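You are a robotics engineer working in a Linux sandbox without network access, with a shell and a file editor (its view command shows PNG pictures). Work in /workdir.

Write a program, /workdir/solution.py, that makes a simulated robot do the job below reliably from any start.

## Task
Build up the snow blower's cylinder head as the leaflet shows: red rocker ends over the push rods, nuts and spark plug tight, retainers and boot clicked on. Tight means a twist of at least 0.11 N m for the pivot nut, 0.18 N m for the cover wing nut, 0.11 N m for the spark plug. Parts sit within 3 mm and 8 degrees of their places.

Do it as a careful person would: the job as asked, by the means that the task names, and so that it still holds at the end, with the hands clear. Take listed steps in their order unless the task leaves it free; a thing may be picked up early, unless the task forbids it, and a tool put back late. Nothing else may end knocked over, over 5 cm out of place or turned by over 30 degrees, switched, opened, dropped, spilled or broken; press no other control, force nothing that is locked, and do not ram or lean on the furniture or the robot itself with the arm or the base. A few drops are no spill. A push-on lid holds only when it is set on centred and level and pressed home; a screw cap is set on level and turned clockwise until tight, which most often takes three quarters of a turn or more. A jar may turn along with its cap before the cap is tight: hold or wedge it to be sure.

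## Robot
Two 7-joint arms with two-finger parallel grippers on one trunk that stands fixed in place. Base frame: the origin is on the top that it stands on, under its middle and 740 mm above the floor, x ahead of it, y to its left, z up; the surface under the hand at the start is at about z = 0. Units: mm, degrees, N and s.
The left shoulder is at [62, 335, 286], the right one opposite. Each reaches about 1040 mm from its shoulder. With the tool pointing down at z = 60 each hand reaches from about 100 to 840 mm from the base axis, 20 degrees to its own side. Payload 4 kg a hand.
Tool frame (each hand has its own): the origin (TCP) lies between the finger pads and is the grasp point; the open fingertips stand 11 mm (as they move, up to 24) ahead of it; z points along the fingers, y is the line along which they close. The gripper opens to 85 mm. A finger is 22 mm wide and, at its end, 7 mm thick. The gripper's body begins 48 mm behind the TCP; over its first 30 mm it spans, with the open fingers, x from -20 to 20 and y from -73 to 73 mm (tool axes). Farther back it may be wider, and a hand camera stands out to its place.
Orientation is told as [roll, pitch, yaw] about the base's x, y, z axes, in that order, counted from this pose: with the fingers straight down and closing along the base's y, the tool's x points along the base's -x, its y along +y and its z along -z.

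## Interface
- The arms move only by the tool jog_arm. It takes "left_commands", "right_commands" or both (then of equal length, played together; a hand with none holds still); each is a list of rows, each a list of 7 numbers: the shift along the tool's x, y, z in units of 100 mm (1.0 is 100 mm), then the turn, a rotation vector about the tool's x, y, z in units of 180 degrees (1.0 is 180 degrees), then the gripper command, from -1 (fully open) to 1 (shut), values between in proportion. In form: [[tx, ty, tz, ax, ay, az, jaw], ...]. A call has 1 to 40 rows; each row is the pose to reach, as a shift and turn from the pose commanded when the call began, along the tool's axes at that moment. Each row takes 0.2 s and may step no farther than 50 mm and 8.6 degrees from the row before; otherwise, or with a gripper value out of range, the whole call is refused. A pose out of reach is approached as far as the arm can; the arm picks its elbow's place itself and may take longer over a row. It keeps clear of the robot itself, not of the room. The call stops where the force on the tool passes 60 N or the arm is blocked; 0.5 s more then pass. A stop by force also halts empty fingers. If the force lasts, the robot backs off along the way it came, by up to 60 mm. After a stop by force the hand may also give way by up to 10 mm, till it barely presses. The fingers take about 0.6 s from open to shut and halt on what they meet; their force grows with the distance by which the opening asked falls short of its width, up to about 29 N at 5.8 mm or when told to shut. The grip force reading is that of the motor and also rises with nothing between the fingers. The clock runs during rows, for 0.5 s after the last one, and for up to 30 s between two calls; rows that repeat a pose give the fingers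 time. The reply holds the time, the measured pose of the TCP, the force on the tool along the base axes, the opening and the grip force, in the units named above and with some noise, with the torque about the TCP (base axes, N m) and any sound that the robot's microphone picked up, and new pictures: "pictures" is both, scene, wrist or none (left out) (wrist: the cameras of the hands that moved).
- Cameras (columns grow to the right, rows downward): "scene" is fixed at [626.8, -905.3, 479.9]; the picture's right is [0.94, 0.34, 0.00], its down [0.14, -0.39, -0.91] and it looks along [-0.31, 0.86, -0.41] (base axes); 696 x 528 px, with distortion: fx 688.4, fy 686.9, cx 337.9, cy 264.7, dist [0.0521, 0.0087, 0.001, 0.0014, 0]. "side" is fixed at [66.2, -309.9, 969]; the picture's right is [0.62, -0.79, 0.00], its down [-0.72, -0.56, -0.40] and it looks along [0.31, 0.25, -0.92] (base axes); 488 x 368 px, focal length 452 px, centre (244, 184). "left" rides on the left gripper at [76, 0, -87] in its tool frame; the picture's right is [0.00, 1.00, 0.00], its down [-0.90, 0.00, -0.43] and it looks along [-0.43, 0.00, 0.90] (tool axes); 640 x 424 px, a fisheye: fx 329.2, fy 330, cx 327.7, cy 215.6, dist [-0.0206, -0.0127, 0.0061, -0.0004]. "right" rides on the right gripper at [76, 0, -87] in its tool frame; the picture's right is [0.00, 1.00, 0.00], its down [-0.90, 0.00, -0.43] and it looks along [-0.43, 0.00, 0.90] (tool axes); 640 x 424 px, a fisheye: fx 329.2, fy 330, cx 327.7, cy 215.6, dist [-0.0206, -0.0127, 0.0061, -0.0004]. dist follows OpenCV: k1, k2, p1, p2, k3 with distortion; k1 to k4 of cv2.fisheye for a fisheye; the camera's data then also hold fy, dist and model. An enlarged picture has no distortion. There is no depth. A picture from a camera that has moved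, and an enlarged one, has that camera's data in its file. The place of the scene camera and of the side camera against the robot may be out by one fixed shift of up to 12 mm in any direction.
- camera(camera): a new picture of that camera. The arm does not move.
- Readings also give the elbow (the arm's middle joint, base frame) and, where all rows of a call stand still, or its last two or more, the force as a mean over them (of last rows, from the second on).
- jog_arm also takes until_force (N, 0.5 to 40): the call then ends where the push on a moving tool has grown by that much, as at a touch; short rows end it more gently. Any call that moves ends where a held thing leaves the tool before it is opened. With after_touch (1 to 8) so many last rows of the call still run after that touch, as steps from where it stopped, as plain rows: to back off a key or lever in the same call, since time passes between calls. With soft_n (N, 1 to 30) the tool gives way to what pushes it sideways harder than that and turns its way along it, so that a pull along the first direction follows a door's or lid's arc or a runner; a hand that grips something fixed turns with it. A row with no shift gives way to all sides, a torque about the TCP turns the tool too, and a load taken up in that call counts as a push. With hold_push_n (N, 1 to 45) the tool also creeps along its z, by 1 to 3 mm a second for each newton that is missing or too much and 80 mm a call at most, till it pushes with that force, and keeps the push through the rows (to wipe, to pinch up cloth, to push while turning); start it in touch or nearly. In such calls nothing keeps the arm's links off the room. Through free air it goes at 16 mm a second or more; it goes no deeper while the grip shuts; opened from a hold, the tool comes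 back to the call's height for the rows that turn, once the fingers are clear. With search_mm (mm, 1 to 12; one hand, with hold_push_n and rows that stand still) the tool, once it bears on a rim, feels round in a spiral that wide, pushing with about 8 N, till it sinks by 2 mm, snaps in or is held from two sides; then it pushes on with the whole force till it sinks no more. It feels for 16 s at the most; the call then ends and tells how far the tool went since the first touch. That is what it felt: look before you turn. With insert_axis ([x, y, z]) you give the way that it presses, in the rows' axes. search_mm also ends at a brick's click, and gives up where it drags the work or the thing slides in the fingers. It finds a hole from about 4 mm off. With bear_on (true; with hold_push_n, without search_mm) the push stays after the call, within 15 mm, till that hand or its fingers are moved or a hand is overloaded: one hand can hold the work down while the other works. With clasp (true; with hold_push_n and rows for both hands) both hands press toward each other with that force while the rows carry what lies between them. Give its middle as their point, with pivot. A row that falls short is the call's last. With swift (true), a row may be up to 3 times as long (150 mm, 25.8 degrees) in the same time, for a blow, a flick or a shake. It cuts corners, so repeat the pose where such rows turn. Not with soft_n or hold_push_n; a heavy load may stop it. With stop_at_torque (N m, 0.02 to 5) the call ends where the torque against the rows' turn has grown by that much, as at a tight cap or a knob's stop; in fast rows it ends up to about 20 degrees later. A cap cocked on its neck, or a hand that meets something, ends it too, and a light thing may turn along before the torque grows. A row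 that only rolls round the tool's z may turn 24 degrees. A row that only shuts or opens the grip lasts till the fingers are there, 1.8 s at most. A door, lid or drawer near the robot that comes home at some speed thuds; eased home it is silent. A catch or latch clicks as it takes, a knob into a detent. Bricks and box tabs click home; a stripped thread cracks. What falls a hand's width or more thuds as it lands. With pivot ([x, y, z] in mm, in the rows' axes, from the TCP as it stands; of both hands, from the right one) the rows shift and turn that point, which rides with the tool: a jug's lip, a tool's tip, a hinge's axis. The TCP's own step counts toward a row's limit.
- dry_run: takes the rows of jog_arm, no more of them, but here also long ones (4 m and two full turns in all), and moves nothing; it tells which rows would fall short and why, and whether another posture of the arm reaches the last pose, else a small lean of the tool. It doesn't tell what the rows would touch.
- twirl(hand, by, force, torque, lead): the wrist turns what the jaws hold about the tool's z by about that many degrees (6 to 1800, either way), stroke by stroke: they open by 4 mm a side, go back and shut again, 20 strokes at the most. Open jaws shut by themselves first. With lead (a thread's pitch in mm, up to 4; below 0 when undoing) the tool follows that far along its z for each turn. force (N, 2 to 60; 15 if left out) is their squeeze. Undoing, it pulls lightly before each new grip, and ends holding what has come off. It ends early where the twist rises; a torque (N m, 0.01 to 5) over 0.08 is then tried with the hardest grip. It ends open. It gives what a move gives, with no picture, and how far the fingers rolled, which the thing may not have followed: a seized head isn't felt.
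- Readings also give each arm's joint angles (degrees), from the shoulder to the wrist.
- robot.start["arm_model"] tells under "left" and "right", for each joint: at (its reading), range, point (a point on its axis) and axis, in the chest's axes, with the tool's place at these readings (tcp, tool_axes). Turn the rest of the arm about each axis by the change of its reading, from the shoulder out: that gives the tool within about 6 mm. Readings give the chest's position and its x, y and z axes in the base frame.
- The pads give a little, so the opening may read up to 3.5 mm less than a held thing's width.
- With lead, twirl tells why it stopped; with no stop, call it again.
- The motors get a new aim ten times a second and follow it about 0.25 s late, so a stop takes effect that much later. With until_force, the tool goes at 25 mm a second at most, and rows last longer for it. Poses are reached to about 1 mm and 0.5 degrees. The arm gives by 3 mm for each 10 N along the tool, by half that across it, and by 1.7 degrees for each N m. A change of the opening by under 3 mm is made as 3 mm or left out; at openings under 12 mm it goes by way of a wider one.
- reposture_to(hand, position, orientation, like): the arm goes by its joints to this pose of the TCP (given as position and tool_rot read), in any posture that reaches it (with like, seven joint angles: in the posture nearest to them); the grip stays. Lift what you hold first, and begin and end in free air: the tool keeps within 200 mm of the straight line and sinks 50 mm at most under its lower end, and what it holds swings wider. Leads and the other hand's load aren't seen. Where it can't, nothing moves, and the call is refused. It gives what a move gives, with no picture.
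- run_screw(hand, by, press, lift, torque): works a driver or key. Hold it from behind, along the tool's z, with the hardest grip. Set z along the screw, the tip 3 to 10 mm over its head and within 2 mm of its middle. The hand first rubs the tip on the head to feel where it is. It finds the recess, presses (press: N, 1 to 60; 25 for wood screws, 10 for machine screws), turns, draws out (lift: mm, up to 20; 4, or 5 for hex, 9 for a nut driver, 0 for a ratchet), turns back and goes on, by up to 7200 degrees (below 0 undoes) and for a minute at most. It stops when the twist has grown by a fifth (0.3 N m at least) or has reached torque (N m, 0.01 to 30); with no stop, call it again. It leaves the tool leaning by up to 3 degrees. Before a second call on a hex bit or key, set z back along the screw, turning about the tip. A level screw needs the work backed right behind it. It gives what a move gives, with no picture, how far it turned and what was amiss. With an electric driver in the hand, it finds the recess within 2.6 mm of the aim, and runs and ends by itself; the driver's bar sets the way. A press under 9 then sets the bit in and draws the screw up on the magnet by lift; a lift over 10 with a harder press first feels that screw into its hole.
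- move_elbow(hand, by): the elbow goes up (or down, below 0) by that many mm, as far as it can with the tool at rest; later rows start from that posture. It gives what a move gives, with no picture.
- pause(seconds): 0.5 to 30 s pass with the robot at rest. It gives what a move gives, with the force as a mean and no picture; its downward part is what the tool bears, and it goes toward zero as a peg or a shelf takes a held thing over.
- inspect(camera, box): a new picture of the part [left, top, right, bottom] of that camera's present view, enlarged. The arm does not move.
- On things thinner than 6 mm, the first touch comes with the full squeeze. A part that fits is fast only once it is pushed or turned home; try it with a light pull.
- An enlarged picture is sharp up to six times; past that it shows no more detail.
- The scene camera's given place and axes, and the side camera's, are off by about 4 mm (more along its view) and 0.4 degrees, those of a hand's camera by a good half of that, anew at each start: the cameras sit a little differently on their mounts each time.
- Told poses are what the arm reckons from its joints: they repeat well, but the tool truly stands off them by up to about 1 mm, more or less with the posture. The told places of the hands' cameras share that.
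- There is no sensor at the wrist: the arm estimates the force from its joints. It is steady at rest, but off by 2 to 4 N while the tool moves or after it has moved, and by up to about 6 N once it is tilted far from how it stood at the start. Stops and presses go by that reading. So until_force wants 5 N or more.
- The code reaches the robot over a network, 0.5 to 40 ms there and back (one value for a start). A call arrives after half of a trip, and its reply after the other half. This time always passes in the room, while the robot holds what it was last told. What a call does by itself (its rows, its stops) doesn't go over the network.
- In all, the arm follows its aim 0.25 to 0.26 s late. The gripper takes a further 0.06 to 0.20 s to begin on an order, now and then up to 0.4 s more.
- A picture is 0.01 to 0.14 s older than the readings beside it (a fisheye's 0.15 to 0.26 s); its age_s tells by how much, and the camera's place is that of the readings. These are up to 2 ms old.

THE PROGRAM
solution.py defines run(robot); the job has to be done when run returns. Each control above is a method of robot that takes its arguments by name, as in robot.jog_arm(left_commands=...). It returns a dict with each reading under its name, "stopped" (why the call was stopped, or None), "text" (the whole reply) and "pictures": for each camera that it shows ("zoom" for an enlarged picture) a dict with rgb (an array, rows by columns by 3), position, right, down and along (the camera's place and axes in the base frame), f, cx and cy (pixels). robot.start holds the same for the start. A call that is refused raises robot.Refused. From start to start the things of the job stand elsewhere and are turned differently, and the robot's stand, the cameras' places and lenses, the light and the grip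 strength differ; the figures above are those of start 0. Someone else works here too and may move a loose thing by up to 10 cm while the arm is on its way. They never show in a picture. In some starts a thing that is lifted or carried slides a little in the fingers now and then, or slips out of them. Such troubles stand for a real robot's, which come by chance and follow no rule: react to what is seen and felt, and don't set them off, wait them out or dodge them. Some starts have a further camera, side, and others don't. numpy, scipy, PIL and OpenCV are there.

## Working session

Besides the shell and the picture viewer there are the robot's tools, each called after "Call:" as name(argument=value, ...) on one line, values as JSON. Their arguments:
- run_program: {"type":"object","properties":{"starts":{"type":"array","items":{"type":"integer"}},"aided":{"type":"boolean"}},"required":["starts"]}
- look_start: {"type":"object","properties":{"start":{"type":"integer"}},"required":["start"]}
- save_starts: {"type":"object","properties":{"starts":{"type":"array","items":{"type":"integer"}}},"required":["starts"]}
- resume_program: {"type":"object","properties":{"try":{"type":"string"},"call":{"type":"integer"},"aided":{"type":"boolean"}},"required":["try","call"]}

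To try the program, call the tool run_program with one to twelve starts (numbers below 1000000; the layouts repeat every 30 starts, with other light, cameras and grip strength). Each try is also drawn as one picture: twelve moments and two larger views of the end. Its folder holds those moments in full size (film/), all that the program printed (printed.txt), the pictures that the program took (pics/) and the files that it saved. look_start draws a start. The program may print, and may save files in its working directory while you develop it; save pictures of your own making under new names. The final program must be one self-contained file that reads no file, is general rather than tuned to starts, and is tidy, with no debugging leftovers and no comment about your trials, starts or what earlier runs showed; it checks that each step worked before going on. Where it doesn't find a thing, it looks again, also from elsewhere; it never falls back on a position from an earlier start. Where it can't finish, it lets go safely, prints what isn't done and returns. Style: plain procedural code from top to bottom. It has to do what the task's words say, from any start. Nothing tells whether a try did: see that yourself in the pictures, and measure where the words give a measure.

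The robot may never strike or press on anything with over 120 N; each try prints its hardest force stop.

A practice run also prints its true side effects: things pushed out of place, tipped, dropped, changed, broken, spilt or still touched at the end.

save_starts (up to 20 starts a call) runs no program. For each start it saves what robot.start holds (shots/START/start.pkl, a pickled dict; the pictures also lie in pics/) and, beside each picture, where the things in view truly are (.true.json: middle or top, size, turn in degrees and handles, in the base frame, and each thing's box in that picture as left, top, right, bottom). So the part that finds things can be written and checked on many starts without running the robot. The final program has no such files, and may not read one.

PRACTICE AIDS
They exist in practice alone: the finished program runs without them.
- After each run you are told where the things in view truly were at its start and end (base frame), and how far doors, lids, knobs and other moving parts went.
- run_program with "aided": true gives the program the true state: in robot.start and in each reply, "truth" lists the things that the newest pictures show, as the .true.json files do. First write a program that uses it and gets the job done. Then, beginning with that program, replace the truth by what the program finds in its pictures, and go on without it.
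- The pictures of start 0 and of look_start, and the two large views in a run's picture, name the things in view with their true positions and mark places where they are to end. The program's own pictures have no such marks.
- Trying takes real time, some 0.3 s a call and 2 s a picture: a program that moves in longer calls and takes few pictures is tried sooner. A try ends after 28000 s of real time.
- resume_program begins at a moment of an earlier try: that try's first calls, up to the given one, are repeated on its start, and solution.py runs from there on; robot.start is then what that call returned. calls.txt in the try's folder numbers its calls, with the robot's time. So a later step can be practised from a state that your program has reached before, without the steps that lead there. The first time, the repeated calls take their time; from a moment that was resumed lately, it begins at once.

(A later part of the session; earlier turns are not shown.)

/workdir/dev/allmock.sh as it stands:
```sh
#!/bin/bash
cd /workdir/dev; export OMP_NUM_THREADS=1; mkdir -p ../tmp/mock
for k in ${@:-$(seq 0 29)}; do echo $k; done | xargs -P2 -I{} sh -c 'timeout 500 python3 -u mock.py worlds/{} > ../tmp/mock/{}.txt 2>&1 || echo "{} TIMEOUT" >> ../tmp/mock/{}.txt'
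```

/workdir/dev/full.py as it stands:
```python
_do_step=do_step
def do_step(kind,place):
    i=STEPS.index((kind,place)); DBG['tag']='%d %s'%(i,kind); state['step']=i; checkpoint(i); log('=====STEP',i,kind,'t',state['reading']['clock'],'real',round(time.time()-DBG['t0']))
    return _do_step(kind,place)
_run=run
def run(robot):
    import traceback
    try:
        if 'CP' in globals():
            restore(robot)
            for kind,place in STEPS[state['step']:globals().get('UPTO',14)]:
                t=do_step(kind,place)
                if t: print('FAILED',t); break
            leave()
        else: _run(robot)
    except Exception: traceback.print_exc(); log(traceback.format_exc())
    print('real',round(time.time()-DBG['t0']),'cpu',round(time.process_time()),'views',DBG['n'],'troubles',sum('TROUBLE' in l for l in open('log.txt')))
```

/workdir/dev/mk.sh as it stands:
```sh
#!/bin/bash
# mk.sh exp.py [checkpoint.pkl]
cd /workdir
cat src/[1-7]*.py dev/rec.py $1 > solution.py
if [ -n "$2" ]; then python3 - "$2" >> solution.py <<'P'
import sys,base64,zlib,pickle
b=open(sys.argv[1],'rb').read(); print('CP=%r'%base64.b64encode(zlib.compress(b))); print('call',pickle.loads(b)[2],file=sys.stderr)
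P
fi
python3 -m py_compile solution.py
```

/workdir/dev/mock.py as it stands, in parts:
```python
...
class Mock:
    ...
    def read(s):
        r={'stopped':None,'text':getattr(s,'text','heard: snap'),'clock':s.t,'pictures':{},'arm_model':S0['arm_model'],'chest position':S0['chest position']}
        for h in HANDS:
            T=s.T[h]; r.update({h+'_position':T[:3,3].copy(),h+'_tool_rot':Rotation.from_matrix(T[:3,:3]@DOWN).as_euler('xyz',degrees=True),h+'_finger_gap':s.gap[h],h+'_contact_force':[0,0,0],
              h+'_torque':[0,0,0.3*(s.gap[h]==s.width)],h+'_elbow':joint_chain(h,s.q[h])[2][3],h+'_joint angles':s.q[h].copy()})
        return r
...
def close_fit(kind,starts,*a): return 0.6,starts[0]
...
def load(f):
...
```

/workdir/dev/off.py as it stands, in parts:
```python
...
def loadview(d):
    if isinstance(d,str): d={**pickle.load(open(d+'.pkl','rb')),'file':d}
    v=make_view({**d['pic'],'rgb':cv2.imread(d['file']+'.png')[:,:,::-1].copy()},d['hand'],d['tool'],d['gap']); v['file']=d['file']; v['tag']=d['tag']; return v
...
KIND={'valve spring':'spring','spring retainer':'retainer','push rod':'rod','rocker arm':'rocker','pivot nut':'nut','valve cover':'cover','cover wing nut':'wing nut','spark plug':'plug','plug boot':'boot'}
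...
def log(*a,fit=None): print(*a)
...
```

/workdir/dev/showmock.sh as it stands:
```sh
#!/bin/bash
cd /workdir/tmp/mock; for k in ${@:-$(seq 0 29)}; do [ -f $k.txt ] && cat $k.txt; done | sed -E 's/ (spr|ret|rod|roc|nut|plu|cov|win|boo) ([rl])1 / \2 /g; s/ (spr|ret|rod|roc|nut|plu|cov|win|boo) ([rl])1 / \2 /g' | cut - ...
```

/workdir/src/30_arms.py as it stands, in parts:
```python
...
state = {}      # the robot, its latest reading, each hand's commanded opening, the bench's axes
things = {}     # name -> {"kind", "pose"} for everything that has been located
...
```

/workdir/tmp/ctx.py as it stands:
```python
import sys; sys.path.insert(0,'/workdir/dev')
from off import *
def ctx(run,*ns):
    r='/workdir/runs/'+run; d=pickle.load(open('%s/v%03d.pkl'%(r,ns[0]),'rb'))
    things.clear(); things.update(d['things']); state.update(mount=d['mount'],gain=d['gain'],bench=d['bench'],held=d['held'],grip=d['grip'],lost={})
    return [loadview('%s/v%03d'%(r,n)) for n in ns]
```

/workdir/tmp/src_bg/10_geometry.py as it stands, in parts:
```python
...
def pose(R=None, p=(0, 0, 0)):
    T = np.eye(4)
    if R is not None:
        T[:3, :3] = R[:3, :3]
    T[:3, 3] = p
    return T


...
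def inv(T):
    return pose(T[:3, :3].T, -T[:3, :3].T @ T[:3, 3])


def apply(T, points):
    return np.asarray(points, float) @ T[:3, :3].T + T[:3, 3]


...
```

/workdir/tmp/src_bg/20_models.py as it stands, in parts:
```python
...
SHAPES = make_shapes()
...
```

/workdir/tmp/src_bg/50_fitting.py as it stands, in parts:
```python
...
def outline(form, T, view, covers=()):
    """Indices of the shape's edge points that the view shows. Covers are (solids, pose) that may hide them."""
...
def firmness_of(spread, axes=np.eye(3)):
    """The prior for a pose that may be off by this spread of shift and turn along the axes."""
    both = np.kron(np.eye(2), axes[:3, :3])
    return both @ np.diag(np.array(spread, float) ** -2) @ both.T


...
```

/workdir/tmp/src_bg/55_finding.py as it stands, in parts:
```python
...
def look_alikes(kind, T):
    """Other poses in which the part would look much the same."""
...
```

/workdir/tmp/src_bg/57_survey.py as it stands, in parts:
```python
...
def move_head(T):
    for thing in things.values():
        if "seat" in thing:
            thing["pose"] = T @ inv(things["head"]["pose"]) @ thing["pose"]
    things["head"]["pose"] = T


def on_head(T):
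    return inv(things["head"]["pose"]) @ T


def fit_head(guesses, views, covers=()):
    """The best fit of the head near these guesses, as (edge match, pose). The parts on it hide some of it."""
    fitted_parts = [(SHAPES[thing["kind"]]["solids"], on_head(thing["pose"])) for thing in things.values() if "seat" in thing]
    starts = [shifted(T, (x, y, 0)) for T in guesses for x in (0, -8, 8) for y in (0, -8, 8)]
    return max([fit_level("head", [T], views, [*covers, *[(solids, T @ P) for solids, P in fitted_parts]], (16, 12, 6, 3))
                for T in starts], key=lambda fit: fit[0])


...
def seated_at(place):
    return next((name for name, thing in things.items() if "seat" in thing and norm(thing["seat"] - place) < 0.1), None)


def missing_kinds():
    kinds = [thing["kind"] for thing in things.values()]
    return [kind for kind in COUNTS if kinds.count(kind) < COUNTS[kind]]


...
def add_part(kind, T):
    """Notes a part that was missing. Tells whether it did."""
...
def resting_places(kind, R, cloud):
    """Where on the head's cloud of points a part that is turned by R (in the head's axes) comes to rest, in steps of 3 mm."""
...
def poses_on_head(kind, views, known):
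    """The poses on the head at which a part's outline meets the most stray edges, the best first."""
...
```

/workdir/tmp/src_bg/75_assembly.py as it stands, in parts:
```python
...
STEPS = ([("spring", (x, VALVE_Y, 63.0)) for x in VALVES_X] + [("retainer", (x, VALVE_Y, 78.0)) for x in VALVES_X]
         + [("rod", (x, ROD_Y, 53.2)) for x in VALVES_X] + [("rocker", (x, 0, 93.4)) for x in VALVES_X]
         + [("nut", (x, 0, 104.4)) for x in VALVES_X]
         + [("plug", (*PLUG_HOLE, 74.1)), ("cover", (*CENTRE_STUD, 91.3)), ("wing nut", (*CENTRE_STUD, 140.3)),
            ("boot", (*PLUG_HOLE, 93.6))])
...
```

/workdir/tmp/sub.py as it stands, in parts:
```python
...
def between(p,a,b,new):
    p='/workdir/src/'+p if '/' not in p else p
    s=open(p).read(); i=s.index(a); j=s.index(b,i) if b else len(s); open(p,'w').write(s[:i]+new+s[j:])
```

```bash
cd /workdir/tmp; export OMP_NUM_THREADS=1; (timeout 560 python3 th2.py 0 > th2_0.txt &) ; timeout 560 python3 th2.py 1 > th2_1.txt; sleep 5; sort -n th2_0.txt th2_1.txt; ../dev/showmock.sh 16 21 10
```

```text
0 retainer [  0.59   0.59   0.49   0.     2.     1.31   1.31 -36.89  17.95  56.61] min same 1.3 8
1 rocker [  0.26   0.24   0.21   2.     2.    80.26  43.58  -3.19 -68.88  46.02] min same 76.5 31
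2 boot [  0.64   0.65   0.63   0.     1.     2.16   2.16 -37.52 -39.74  67.95] min same 1.0 10
3 rod [  0.5    0.5    0.47   1.     3.     4.41   4.41 -14.17 -44.98  57.59] min same 1.8 12
4 spring [ 0.47  0.47  0.46  0.    2.    1.14  1.14 47.31 24.8  62.56] min same 0.6 7
5 rod [  0.54   0.53   0.49   0.     2.     2.19   2.19 -14.09 -43.96  61.61] min same 1.8 11
6 wing nut [ 0.39  0.39  0.39  0.    2.   45.44  9.66 44.69 24.26 70.97] min same 43.7 22
7 plug [  0.51   0.5    0.43   1.     2.     0.85   0.85  28.17 -38.54  64.48] min same 0.9 18
8 rocker [  0.27   0.27   0.26   1.     3.   124.78  23.38  47.98   2.41  57.62] min same 93.4 32
9 nut [ 0.54  0.54  0.54  0.    2.   58.35  3.42 51.46 24.62 60.96] min same 47.0 7
10 rod [  0.45   0.44   0.37   0.3    3.     1.39   1.39 -49.99  14.42  57.7 ] min same 0.4 11
11 plug [  0.55   0.55   0.46   0.     0.3    0.99   0.99 -55.36 -24.52  78.33] min same 1.0 17
12 rod [  0.61   0.62   0.56   0.3    3.     0.7    0.7  -32.63 -18.24  84.48] min same 0.7 11
13 rocker [  0.65   0.66   0.64   0.3    3.     1.03   1.03  61.79 -16.94  58.49] min same 1.0 35
14 spring [ 0.52  0.52  0.43  1.    3.    1.38  1.38 41.5  12.61 61.67] min same 1.4 8
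15 boot [ 0.69  0.69  0.66  1.    3.    1.15  1.15 51.01 30.87 60.96] min same 1.0 10
16 nut [ 0.51  0.51  0.5   0.    3.   53.83  2.96 39.49 12.31 61.18] min same 1.2 8
17 wing nut [ 0.61  0.61  0.57  0.    1.    1.08  1.08 50.85 -0.73 70.38] min same 1.1 23
18 boot [  0.51   0.5    0.41   1.     3.     2.62   2.62   7.92 -16.59  65.44] min same 2.0 10
19 nut [  0.59   0.59   0.57   0.     3.     1.53   1.53  52.99 -27.97  58.41] min same 1.0 8
20 wing nut [ 0.52  0.51  0.42  0.    3.    1.    1.   -8.23 16.74 61.06] min same 1.0 23
21 spring [ 0.57  0.57  0.55  0.3   3.   67.23 51.71 48.7  23.99 61.92] min same 63.2 8
22 rocker [  0.55   0.56   0.5    0.     2.     1.18   1.18 -22.59  35.92  57.48] min same 1.0 35
23 retainer [  0.66   0.66   0.58   0.     3.     1.49   1.49 -30.8   16.6   63.15] min same 1.5 9
24 rod [  0.74   0.7    0.49   0.     1.    60.82  60.82  -1.36 -69.32  22.93] min same 58.8 12
25 plug [ 0.39  0.39  0.36  0.    2.    3.91  3.91 28.38 -1.9  72.17] min same 3.8 16
26 rocker [  0.61   0.62   0.56   0.     2.     0.7    0.7  -23.69  35.04  57.54] min same 0.7 25
27 rod [  0.62   0.62   0.54   0.     3.     0.86   0.86 -31.58 -24.25  84.96] min same 0.9 8
28 rod [  0.6    0.61   0.47   0.     3.     0.24   0.24  -8.01 -11.01  84.95] min same 0.2 7
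29 retainer [  0.66   0.67   0.49   0.3    1.     0.79   0.79  18.36 -20.27  61.31] min same 0.6 6
30 nut [  0.44   0.42   0.36   0.3    0.3   48.48   1.72  18.35 -19.26  62.47] min same 0.8 5
31 boot [  0.71   0.71   0.61   0.     1.     0.96   0.96 -48.44 -23.48  97.97] min same 0.3 7
32 rocker [ 0.67  0.67  0.63  0.    2.    0.52  0.52 23.25 33.13 65.39] min same 0.5 23
33 rocker [ 0.64  0.64  0.63  0.3   3.    1.16  1.16 65.73 17.5  59.2 ] min same 0.6 24
34 plug [ 0.28  0.27  0.26  0.    0.   97.83 15.86 75.77 26.76 64.99] min same 37.8 12
35 wing nut [ 0.39  0.37  0.33  2.    2.    1.09  1.09  1.74 25.77 91.06] min same 1.1 16
36 rod [  0.69   0.7    0.48   0.3    3.    90.25  57.67   3.1  -68.98  20.53] min same 29.2 8
37 boot [  0.25   0.23   0.21   0.     1.   198.24  33.22  -7.94 -59.54  73.7 ] min same 134.9 6
38 rod [  0.73   0.73   0.38   0.3    3.    51.25  51.25   1.08 -69.12  21.04] min same 1.7 8
39 spring [ 0.61  0.61  0.59  0.    2.    0.81  0.81 56.43 21.04 62.49] min same 0.8 5
40 rocker [  0.71   0.71   0.66   0.     2.     0.95   0.95  49.12 -17.08  58.92] min same 0.9 24
41 plug [  0.65   0.65   0.61   0.     3.     0.56   0.56 -50.28  35.3   63.88] min same 0.5 12
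42 wing nut [  0.39   0.39   0.38   0.     0.3  114.45   8.99  56.93  17.47  70.57] min same 110.5 16
43 retainer [  0.45   0.44   0.43   0.     2.   201.42   1.72  57.94  20.69  60.96] min same 116.0 6
44 rocker [  0.67   0.68   0.63   0.     2.     0.79   0.79  48.97 -17.04  59.31] min same 0.7 24
45 nut [  0.54   0.54   0.54   1.     3.   103.07   3.47  39.06  35.18  61.1 ] min same 47.7 5
46 rod [  0.6    0.6    0.6    0.     2.     0.36   0.36  45.36 -36.48  85.21] min same 0.4 8
47 plug [  0.51   0.51   0.48   0.     3.     0.55   0.55  49.1  -17.19  61.78] min same 0.5 13
48 boot [ 0.72  0.72  0.48  0.3   3.    0.51  0.51  9.78 27.78 67.11] min same 0.5 7
49 nut [  0.61   0.61   0.53   1.     3.     1.03   1.03 -33.15  29.07  58.02] min same 1.0 5
50 retainer [  0.65   0.65   0.61   0.     2.     0.5    0.5  -52.49  29.56  56.23] min same 0.5 6
51 spring [  0.68   0.68   0.57   0.3    3.     1.06   1.06  47.69 -49.2   62.04] min same 1.1 5
52 rocker [ 0.66  0.66  0.62  0.    2.    0.54  0.54 47.8  13.49 60.94] min same 0.5 24
53 rod [  0.72   0.72   0.49   0.     2.    93.02  56.92  -0.29 -69.09  21.87] min same 27.0 8
54 rod [  0.71   0.71   0.48   0.3    3.    92.84  57.84  -2.45 -69.17  20.7 ] min same 26.9 7
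55 wing nut [  0.43   0.43   0.36   0.     1.    49.6    4.22 -25.19  30.21  63.2 ] min same 47.9 17
57 plug [  0.6    0.6    0.54   0.     3.     0.8    0.8  -24.81  33.8   62.89] min same 0.8 13
59 rod [  0.68   0.68   0.58   0.3    3.    77.82  77.82   3.08 -68.92  20.68] min same 76.8 8
61 rod [  0.62   0.61   0.57   0.     2.     0.64   0.64  13.87 -33.9   85.43] min same 0.6 8
63 retainer [  0.61   0.61   0.59   0.     2.     0.91   0.91 -26.62 -32.6   56.61] min same 0.9 6
65 plug [ 0.64  0.64  0.61  0.3   3.    0.71  0.71 38.63 -0.02 60.66] min same 0.7 12
16 TIMEOUT
21  r r r r r r r roc l3>r2>r2>r2>r2>r2>r2>r2>r2SSSSSSSS !!, 'there is no free way for the right hand') nut r2>r1[84] nut r2>l1[84] plu r3>r2>r1[296](17s) r win r1[296] boo r2>r1 t 1305 pics 187 unw 7 elbow 170 {}
10  r r r r r r roc r3>l2>r1 r nut r1[80] nut r3>l2>l1[80] plu l3>r2>r1[296] r win r2>l1[296] boo r2>r1 t 1089 pics 172 unw 15 elbow 172 {}
```

```bash
cd /workdir; cat tmp/sub.py; python3 - <<'E'
import sys; sys.path.insert(0,'tmp')
from sub import *
f='src/57_survey.py'
between(f,'def resting_places','def poses_on_head','''def resting_places(kind, R, cloud):
    """Where on the deck's cloud of points a part that is turned by R (in the head's axes) comes to rest, in steps of 3 mm."""
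    tops = np.zeros((101, 101))
    np.maximum.at(tops, tuple(np.round(cloud[:, :2] / 3).astype(int).T + 50), cloud[:, 2])
    points = SHAPES[kind]["cloud"] @ R.T
    points = points[np.argsort(points[:, 2])]
    cells, lowest_in_cell = np.unique(np.round(0.8 * points[:, :2] / 3).astype(int), axis=0, return_index=True)
    heights = np.max([tops[22 + i:79 + i, 31 + j:70 + j] - z for (i, j), z in zip(cells, points[lowest_in_cell, 2])], axis=0)
    return np.dstack([*np.mgrid[-84:85:3, -57:58:3], heights]).reshape(-1, 3)


''')
between(f,'def note_parts_on_head','def search_head','''def fit_among(kind, T, views, covers):
    """The pose refined on the edges, and the share of its whole outline, hidden or not, that the views confirm."""
    match, T = close_fit(kind, [T], views, firmness_of((3, 3, 3, 10, 10, 10)), covers)
    shown, whole = [sum(len(outline(SHAPES[kind], T, view, hiding)) for view in views) for hiding in (covers, ())]
    return match * shown / (whole + 1), T


def note_parts_on_head(views, kinds):
    """Notes missing parts that have dropped on the head, where colours tell too little."""
    known = [(SHAPES[thing["kind"]], thing["pose"]) for name, thing in things.items() if name == "head" or "seat" in thing]
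    covers = [(form["solids"], T) for form, T in known]
    found = []
    for kind in set(kinds) & set(missing_kinds()) - {"cover"}:
        seats = [things["head"]["pose"] @ pose(None, place) for step, place in STEPS if step == kind and not seated_at(place)]
        fits = [fit_among(kind, T, views, covers) for T in poses_on_head(kind, views, known)[:16] + seats]
        fits += [fit_among(kind, T, views, covers) for T in look_alikes(kind, max(fits, key=lambda fit: fit[0])[1])]
        found += [(match, kind, T) for match, T in fits if match > 0.37]
        log("on head", kind, np.round([fit[0] for fit in fits], 2), fit=(kind, max(fits, key=lambda fit: fit[0])[1], views, covers))
    any(add_part(kind, T) for _, kind, T in sorted(found, key=lambda fit: -fit[0]))


''')
E
grep -n "def resting_places" -A3 src/57_survey.py | head; cat > tmp/th3.py <<'E'
from ctx import *
import off, glob
G=pickle.load(open('drops.pkl','rb'))
import builtins
best={}
def lg(*a,fit=None):
    if a[0]=='on head': best[a[1]]=(a[2].max(),on_head(fit[1])[:3,3].round())
off.log=lg
def go(V,kinds):
    state['mistaken']=[]
    m,T=fit_head([things['head']['pose']],V); move_head(T)
    for n in list(things):
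        if things[n]['kind'] in kinds and 'seat' not in things[n]: del things[n]
    best.clear(); note_parts_on_head(V,kinds); return ' '.join('%s %.2f %s'%(k,*v) for k,v in best.items())
if sys.argv[1]=='pos':
    for i,g in enumerate(G):
        kind=g[-1]['tag'][5:]
        if kind!='rod': continue
        V=ctx(g[-1]['file'].split('/')[-2],*[int(x['file'].split('/')[-1][1:4]) for x in g])
        print(i,go(V,[kind]),[apply(inv(things['head']['pose']),t['centre']).round().tolist() for t in g[-1]['truth'] if KIND.get(t['name'])==kind],flush=True)
else:
    for r in sorted(glob.glob('/workdir/runs/023_*'))[:7]:
        L=open(r+'/log.txt').read().split('\n'); i=[j for j,l in enumerate(L) if l.startswith('calibrated right')][0]
        ns=[int(l.split('-> v')[1][:3]) for l in L[:i] if '-> v' in l][-3:]
        d=pickle.load(open('%s/v%03d.pkl'%(r,ns[-1]+1),'rb'))
        V=ctx(r.split('/')[-1],ns[-1]+1); V=[loadview('%s/v%03d'%(r,n)) for n in ns]
        print(r[-7:],go(V,['spring','retainer','rod','nut','plug','boot','wing nut']),flush=True)
E
cd tmp; export OMP_NUM_THREADS=1; (timeout 400 python3 th3.py neg > th3n.txt 2>&1 &); timeout 300 python3 th3.py pos; sleep 200; cat th3n.txt
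```

```text
def sub(p,a,b):
    p='/workdir/src/'+p if '/' not in p else p
    s=open(p).read(); assert s.count(a)==1,(p,s.count(a),a); open(p,'w').write(s.replace(a,b,1))
def between(p,a,b,new):
    p='/workdir/src/'+p if '/' not in p else p
    s=open(p).read(); i=s.index(a); j=s.index(b,i) if b else len(s); open(p,'w').write(s[:i]+new+s[j:])
272:def resting_places(kind, R, cloud):
273-    """Where on the deck's cloud of points a part that is turned by R (in the head's axes) comes to rest, in steps of 3 mm."""
274-    tops = np.zeros((101, 101))
275-    np.maximum.at(tops, tuple(np.round(cloud[:, :2] / 3).astype(int).T + 50), cloud[:, 2])
3 rod 0.46 [-14. -45.  58.] [[-12.0, -43.0, 61.0], [24.0, 144.0, 45.0]]
5 rod 0.49 [-14. -44.  62.] [[-12.0, -43.0, 61.0], [-96.0, -132.0, 3.0]]
10 rod 0.41 [-50.  14.  58.] [[-50.0, 15.0, 59.0], [-153.0, -142.0, 45.0]]
12 rod 0.59 [-33. -18.  84.] [[-50.0, 15.0, 59.0], [-33.0, -18.0, 85.0]]
24 rod 0.32 [-27.  32.  54.] [[-17.0, -32.0, 68.0], [151.0, -18.0, 45.0]]
27 rod 0.60 [-32. -24.  85.] [[-18.0, -32.0, 68.0], [-31.0, -24.0, 85.0]]
28 rod 0.56 [ -8. -11.  85.] [[0.0, 30.0, 53.0], [-8.0, -11.0, 85.0]]
36 rod 0.37 [-38. -16.  85.] [[0.0, 30.0, 53.0], [-38.0, -21.0, 85.0]]
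38 rod 0.50 [-28. -45.  56.] [[-27.0, -43.0, 55.0], [-155.0, 80.0, 45.0]]
46 rod 0.60 [ 45. -36.  85.] [[-28.0, -42.0, 55.0], [45.0, -37.0, 85.0]]
53 rod 0.29 [65. 23. 58.] [[-33.0, 11.0, 55.0], [-6.0, -202.0, 45.0]]
54 rod 0.30 [66. 23. 58.] [[-33.0, 11.0, 55.0], [34.0, 90.0, 3.0]]
59 rod 0.33 [-25.  38.  63.] [[-8.0, -144.0, 3.0], [-172.0, -114.0, 45.0]]
61 rod 0.62 [ 14. -34.  85.] [[-8.0, -144.0, 3.0], [14.0, -34.0, 85.0]]
start61 wing nut 0.24 [-21.  13. 146.] rod 0.26 [-42. -12. 107.] plug 0.18 [-18.  14. 147.] boot 0.22 [-43. -25.  95.] nut 0.26 [-43. -11.  98.] retainer 0.22 [ 31. -54.  63.] spring 0.23 [-37.  11. 117.]
start65 wing nut 0.22 [ 12. -58.  64.] rod 0.27 [-1. 29. 58.] plug 0.20 [-11. -57.  59.] boot 0.23 [  7. -30.  99.] nut 0.29 [56. -2. 62.] retainer 0.29 [  7. -57.  62.] spring 0.23 [60. -2. 64.]
start67 wing nut 0.20 [ 11. -55.  74.] rod 0.17 [  4. -34.  88.] plug 0.17 [ -6. -57.  69.] boot 0.20 [-14. -57.  67.] nut 0.22 [-28. -57.  62.] retainer 0.21 [-62.  29.  63.] spring 0.20 [-66.  31.  68.]
start68 wing nut 0.22 [-11.   6. 107.] rod 0.19 [-14.   5.  85.] plug 0.18 [-42. -52.  90.] boot 0.19 [-54. -51.  90.] nut 0.24 [55. -0. 66.] retainer 0.21 [65. -0. 67.] spring 0.17 [-45. -56.  68.]
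start70 wing nut 0.19 [60.  3. 76.] rod 0.31 [-36. -40.  63.] plug 0.20 [64.  1. 70.] boot 0.29 [61.  2. 73.] nut 0.24 [66.  2. 63.] retainer 0.30 [63.  3. 62.] spring 0.31 [ -6. -52.  61.]
start71 wing nut 0.19 [76. -9. 69.] rod 0.19 [-40. -56.  55.] plug 0.17 [ -1. -55.  71.] boot 0.21 [ -3. -55.  67.] nut 0.38 [85. 46. 61.] retainer 0.20 [-51.  -7. 110.] spring 0.20 [-45.   2. 119.]
start72 wing nut 0.18 [  5. -42. 101.] rod 0.30 [-13. -41.  61.] plug 0.19 [  9. -20. 111.] boot 0.28 [ -5. -50.  69.] nut 0.26 [  1.  -0. 104.] retainer 0.30 [65.  3. 55.] spring 0.24 [-37. -52.  62.]
```

```bash
cd /workdir; sed -i 's/if match > 0.37\]/if match > 0.4]/' src/57_survey.py; tail -qn1 runs/023_*/printed.txt; cat dev/mock.py; cat tmp/t.py
```

```text
real 1479 cpu 232 views 95 troubles 9
real 1754 cpu 108 views 150 troubles 9
real 3418 cpu 125 views 172 troubles 8
real 1201 cpu 219 views 50 troubles 8
real 3742 cpu 137 views 197 troubles 0
real 3915 cpu 2122 views 102 troubles 10
real 817 cpu 110 views 60 troubles 8
real 4055 cpu 141 views 210 troubles 4
real 3993 cpu 158 views 231 troubles 2
real 3529 cpu 123 views 191 troubles 0
real 3791 cpu 145 views 216 troubles 3
real 4082 cpu 163 views 239 troubles 3
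"""kinematic mock: perfect arm and vision; checks flow, planning and model collisions"""
import sys,glob,pickle,os,time,traceback; sys.path.insert(0,'/workdir/tmp')
for _f in sorted(glob.glob('/workdir/src/*.py')): exec(compile(open(_f).read(),_f,'exec'))
np.set_printoptions(precision=2,suppress=True,linewidth=200)
LOGS=[]
def log(*a,fit=None): LOGS.append(a)
S0=pickle.load(open('/workdir/shots/0/start.pkl','rb'))
def jac(h,q):
    T,ax,pt=joint_chain(h,q); return T,np.c_[np.radians(np.cross(ax,T[:3,3]-pt)),ax].T,pt
def ik(h,q,G,n=2):
    q=q.copy()
    for _ in range(n):
        T,J,_=jac(h,q); e=step_between(T,G); e/=max(1,norm(e[:3])/60,norm(e[3:])/15); W=np.r_[.2,.2,.2,1,1,1]; J=J*W[:,None]
        d=J.T@np.linalg.solve(J@J.T+1e-4*np.eye(6),e*W); over=q+d-np.clip(q+d,LIM[:,0],LIM[:,1])
        if over.any(): F=J*(over==0); d=d-over+F.T@np.linalg.solve(F@F.T+1e-3*np.eye(6),J@over)
        q=np.clip(q+d,LIM[:,0],LIM[:,1])
    return q
LIM=np.array(S0['arm_model']['left']['range'])
class Mock:
    class Refused(Exception): pass
    def __init__(s,T):
        state['arm model']=S0['arm_model']; state['reading']={'chest position':S0['chest position']}; s.q={}; s.worst=-999; s.unwinds=0
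        for h in HANDS:
            o=T[h][:3,3]-shoulder(h); s.q[h]=ik(h,np.array([np.degrees(np.arctan2(o[1],o[0]))*(1 if h=='right' else -1),3,0,100,0,77,0.]),T[h],20)
        s.T=T; s.gap={h:OPEN for h in HANDS}; s.t=0; s.width=10; s.pics=0; s.start=s.read()
    def read(s):
        r={'stopped':None,'text':getattr(s,'text','heard: snap'),'clock':s.t,'pictures':{},'arm_model':S0['arm_model'],'chest position':S0['chest position']}
        for h in HANDS:
            T=s.T[h]; r.update({h+'_position':T[:3,3].copy(),h+'_tool_rot':Rotation.from_matrix(T[:3,:3]@DOWN).as_euler('xyz',degrees=True),h+'_finger_gap':s.gap[h],h+'_contact_force':[0,0,0],
              h+'_torque':[0,0,0.3*(s.gap[h]==s.width)],h+'_elbow':joint_chain(h,s.q[h])[2][3],h+'_joint angles':s.q[h].copy()})
        return r
    def bad(s,k,v):
        k+=' '+'<'.join(f.name for f in traceback.extract_stack()[::-1] if 'src' in f.filename and f.name not in('control','follow','fit_part','do_step'))[:46]
        BAD[k]=max(BAD.get(k,0),round(v))
        if TRACE: print(k,round(v),s.q[state['hand']].round(),s.T[state['hand']][:3,3],s.T[state['hand']][:3,2],round(roll_of(state['hand'],s.T[state['hand']])),round(reach_margin(state['hand'],s.T[state['hand']])),arm_line(state['hand'],s.T[state['hand']][:3,3],s.T[state['hand']][:3,2])[0],joint_chain(state['hand'],s.q[state['hand']])[2][3])
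    def check(s,h):
        q=s.q[h]; bad=np.flatnonzero((q<LIM[:,0]-1)|(q>LIM[:,1]+1))
        if len(bad): s.bad('limit %s q%d'%(h,bad[0]+1),abs(q[bad[0]]))
        if 'bench' in state:
            b=BACK_WALL-wall_room(joint_chain(h,q)[2][3]); s.worst=max(s.worst,b)
            if b>BACK_WALL-48: s.bad('wall '+h,b)
    def jog_arm(s,left_commands=None,right_commands=None,**k):
        h,rows=('left',left_commands) if left_commands else ('right',right_commands); T0=s.T[h]; prev=np.eye(4); assert 0<len(rows)<=40,len(rows)
        for r in rows:
            D=pose(turn(np.array(r[3:6])*180),np.array(r[:3])*100); d=inv(prev)@D; rv=rotvec_of(d); prev=D
            if norm(d[:3,3])>50 or (norm(rv)>8.6 and (norm(rv[:2])>.05 or norm(d[:3,3])>.05 and norm(rv)>8.6 and STRICT or norm(rv)>24.001)): LOGS.append(('BAD ROW',d[:3,3],rv,traceback.format_stack()[-5][:150]))
            if norm(d[:3,3])>.01 or norm(rv)>.01:
                if norm(d[:3,3])<.05 and norm(rv[:2])<.05: s.q[h]=s.q[h]+np.r_[np.zeros(6),rv[2]*(-1 if h=='right' else 1)]*0.6
                s.q[h]=ik(h,s.q[h],T0@D); s.check(h)
        s.T[h]=T0@prev; A=joint_chain(h,ik(h,s.q[h],s.T[h],3))[0]; short=not among(A,[s.T[h]],10,4)
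        if short: s.T[h]=A; s.bad('REACH',999); LOGS.append(('REACH',s.q[h].round()))
        g=(1-rows[-1][6])/2*OPEN; s.gap[h]=s.width if g==0 else g; s.t+=0.5+0.2*len(rows)
        r=s.read(); r['text']+='\nout of reach'*short; return r
    def move_elbow(s,hand,by):
        q=s.q[hand]; z0=joint_chain(hand,q)[2][3][2]
        for i in range(120):
            T,J,pt=jac(hand,q); n=np.linalg.svd(J)[2][-1]; n=n/np.abs(n).max()*2
            c=max([ik(hand,q+k*n,s.T[hand],1) for k in(1,-1)],key=lambda c:joint_chain(hand,c)[2][3][2]); z=joint_chain(hand,c)[2][3][2]
            if z<pt[3][2]+.02 or pt[3][2]>z0+by or (np.abs(c)>173).any(): break
            q=c; s.t+=.1
        s.q[hand]=q; s.t+=.5; s.check(hand); return s.read()
    def reposture_to(s,hand,position,orientation,like):
        s.T[hand]=pose(Rotation.from_euler('xyz',orientation,degrees=True).as_matrix()@DOWN,position); q=ik(hand,np.array(like,float),s.T[hand],20); s.t+=np.abs(q-s.q[hand]).max()/20; assert norm(q-like)<25,(q,like); s.q[hand]=q; s.unwinds+=1; return s.read()
STRICT=True; BAD={}; TRACE=os.environ.get('TRACE')
import warnings; warnings.simplefilter('ignore')
def snap(hand,target,radius): R.pics+=1; return dict(gap=finger_gap(hand),tool=tool_pose(hand),pose=tool_pose(hand)@CAMERA,hand=hand,f=1000)
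def close_fit(kind,starts,*a): return 0.6,starts[0]
def identify(site,kinds,views,masks,but=(),**k): return [(0.8,kinds[0],things[but[0]]['pose'])] if views else []
def fitted(kind,T,*a): return 0.8,T
def best_fit(kind,s,*a): return 0.8,s[0]
def refine(form,T,*a,**k): return T
def edge_match(*a,**k): return 0.6
def unclaimed(*a): return None
def nut_uprightness(*a): return .02
_note=note_turn
def fit_on_seat(name,*a): return .6,things[name]['pose']
def search_for(k): pass
def fit_head(g,*a): return .6,g[0]
_click=click_on
def click_on(hand,name):
    t=things[name]; wrong=t.pop('wrong',0); t['sank']=bool(wrong); R.text='' if wrong else 'heard: snap'; state['clicked']=False
    try: _click(hand,name)
    finally: R.text='heard: snap'

_pick=pick_up
def pick_up(name,plan): R.width=plan['grasp']['width']; _pick(name,plan)
def load(f):
    S,Th=pickle.load(open(f,'rb'))[:2]
    global R
    R=Mock({'right':rolled('right',np.array([330.,-300,330]),-Z,0),'left':rolled('left',shoulder('left')+330*turn(Z*-50)@X+40*Z,-Z,0)}); begin(R)
    things.update(Th); state['bench']=S['bench']
    for t in things.values():
        if t['kind'] in COUNTS: t['failed']=[]
        if t['kind']=='retainer':
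            if t['pose'][2,2]<0: t['pose']=t['pose']@FLIP
            if t['pose'][2,3]<12: t['wrong']=1
    activate('right')
def play(f,steps=range(14),verbose=False):
    load(f); line=''
    for i in steps:
        kind,place=STEPS[i]; LOGS.clear(); t0=time.time()
        tr=do_step(kind,place)
        line+=' %s %s%s'%(kind[:3],'>'.join(a[2][0][0]+'%d'%a[2][1] if a[2] else 'NONE' for a in [(b[0],b[1],b[2] and b[0]=='PUSH' and (b[2][0].upper(),0) or b[2]) for b in LOGS if b[0] in('PLAN','PUSH')]).replace('NONE>'*7,'')[:40],''.join('[%d]'%(a[1]-a[2]) for a in [a for a in LOGS if a[0]=='range'][-1:]))
        line+='S'*sum(a[0]=='SWING' for a in LOGS)
        if time.time()-t0>15: line+='(%ds)'%(time.time()-t0)
        for a in {str(a) for a in LOGS if a[0] in('TROUBLE','BAD ROW')}: line+=' !!'+a[10:60] if 'click' not in a else '~'
        if verbose:
            for a in LOGS: print(*a)
        if tr and not loose_parts([kind]): print(f,line,[str(a)[:150] for a in LOGS[:8]]); return
        if tr:
            n=loose_parts([kind])[0]; things[n].update(seat=np.array(place),pose=things['head']['pose']@pose(None,place)); state['held']={h:None for h in HANDS}
    leave(); print(f.split('/')[-1],line,'t',round(R.t),'pics',R.pics,'unw',R.unwinds,'elbow',round(R.worst),{k[:30]:v for k,v in BAD.items() if v>186},flush=True); BAD.clear()
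if __name__=='__main__':
    for f in sys.argv[1:]:
        try: play(f)
        except Exception: print(f,traceback.format_exc()[-400:])
import sys; sys.path.insert(0,'/workdir/dev')
from mock import *
w,i=int(sys.argv[1]),int(sys.argv[2]); load('worlds/%d'%w)
for k,p in STEPS[:i]:
    n=max(loose_parts([k]),key=lambda n:things[n]['pose'][0,3]); things[n].update(seat=np.array(p),pose=things['head']['pose']@pose(None,p))
t=time.time(); print(do_step(*STEPS[i]),time.time()-t)
for a in LOGS[:int(sys.argv[3])]: print(*a)
```

```bash
cd /workdir; sed -i 's/>4500/>5600/' dev/rec.py; dev/mk.sh dev/full.py; rm -rf src_025; cp -r src src_025; pkill -f mock.py; sed -i 's/xargs -P2/xargs -P${P:-2}/' dev/allmock.sh; rm tmp/mock/*; (P=1 nohup nice dev/allmock.sh 0 1 2 3 5 6 7 8 9 11 12 14 17 18 19 20 22 23 24 25 26 27 28 29 >/dev/null 2>&1 &)
```

```text
(no output)
```

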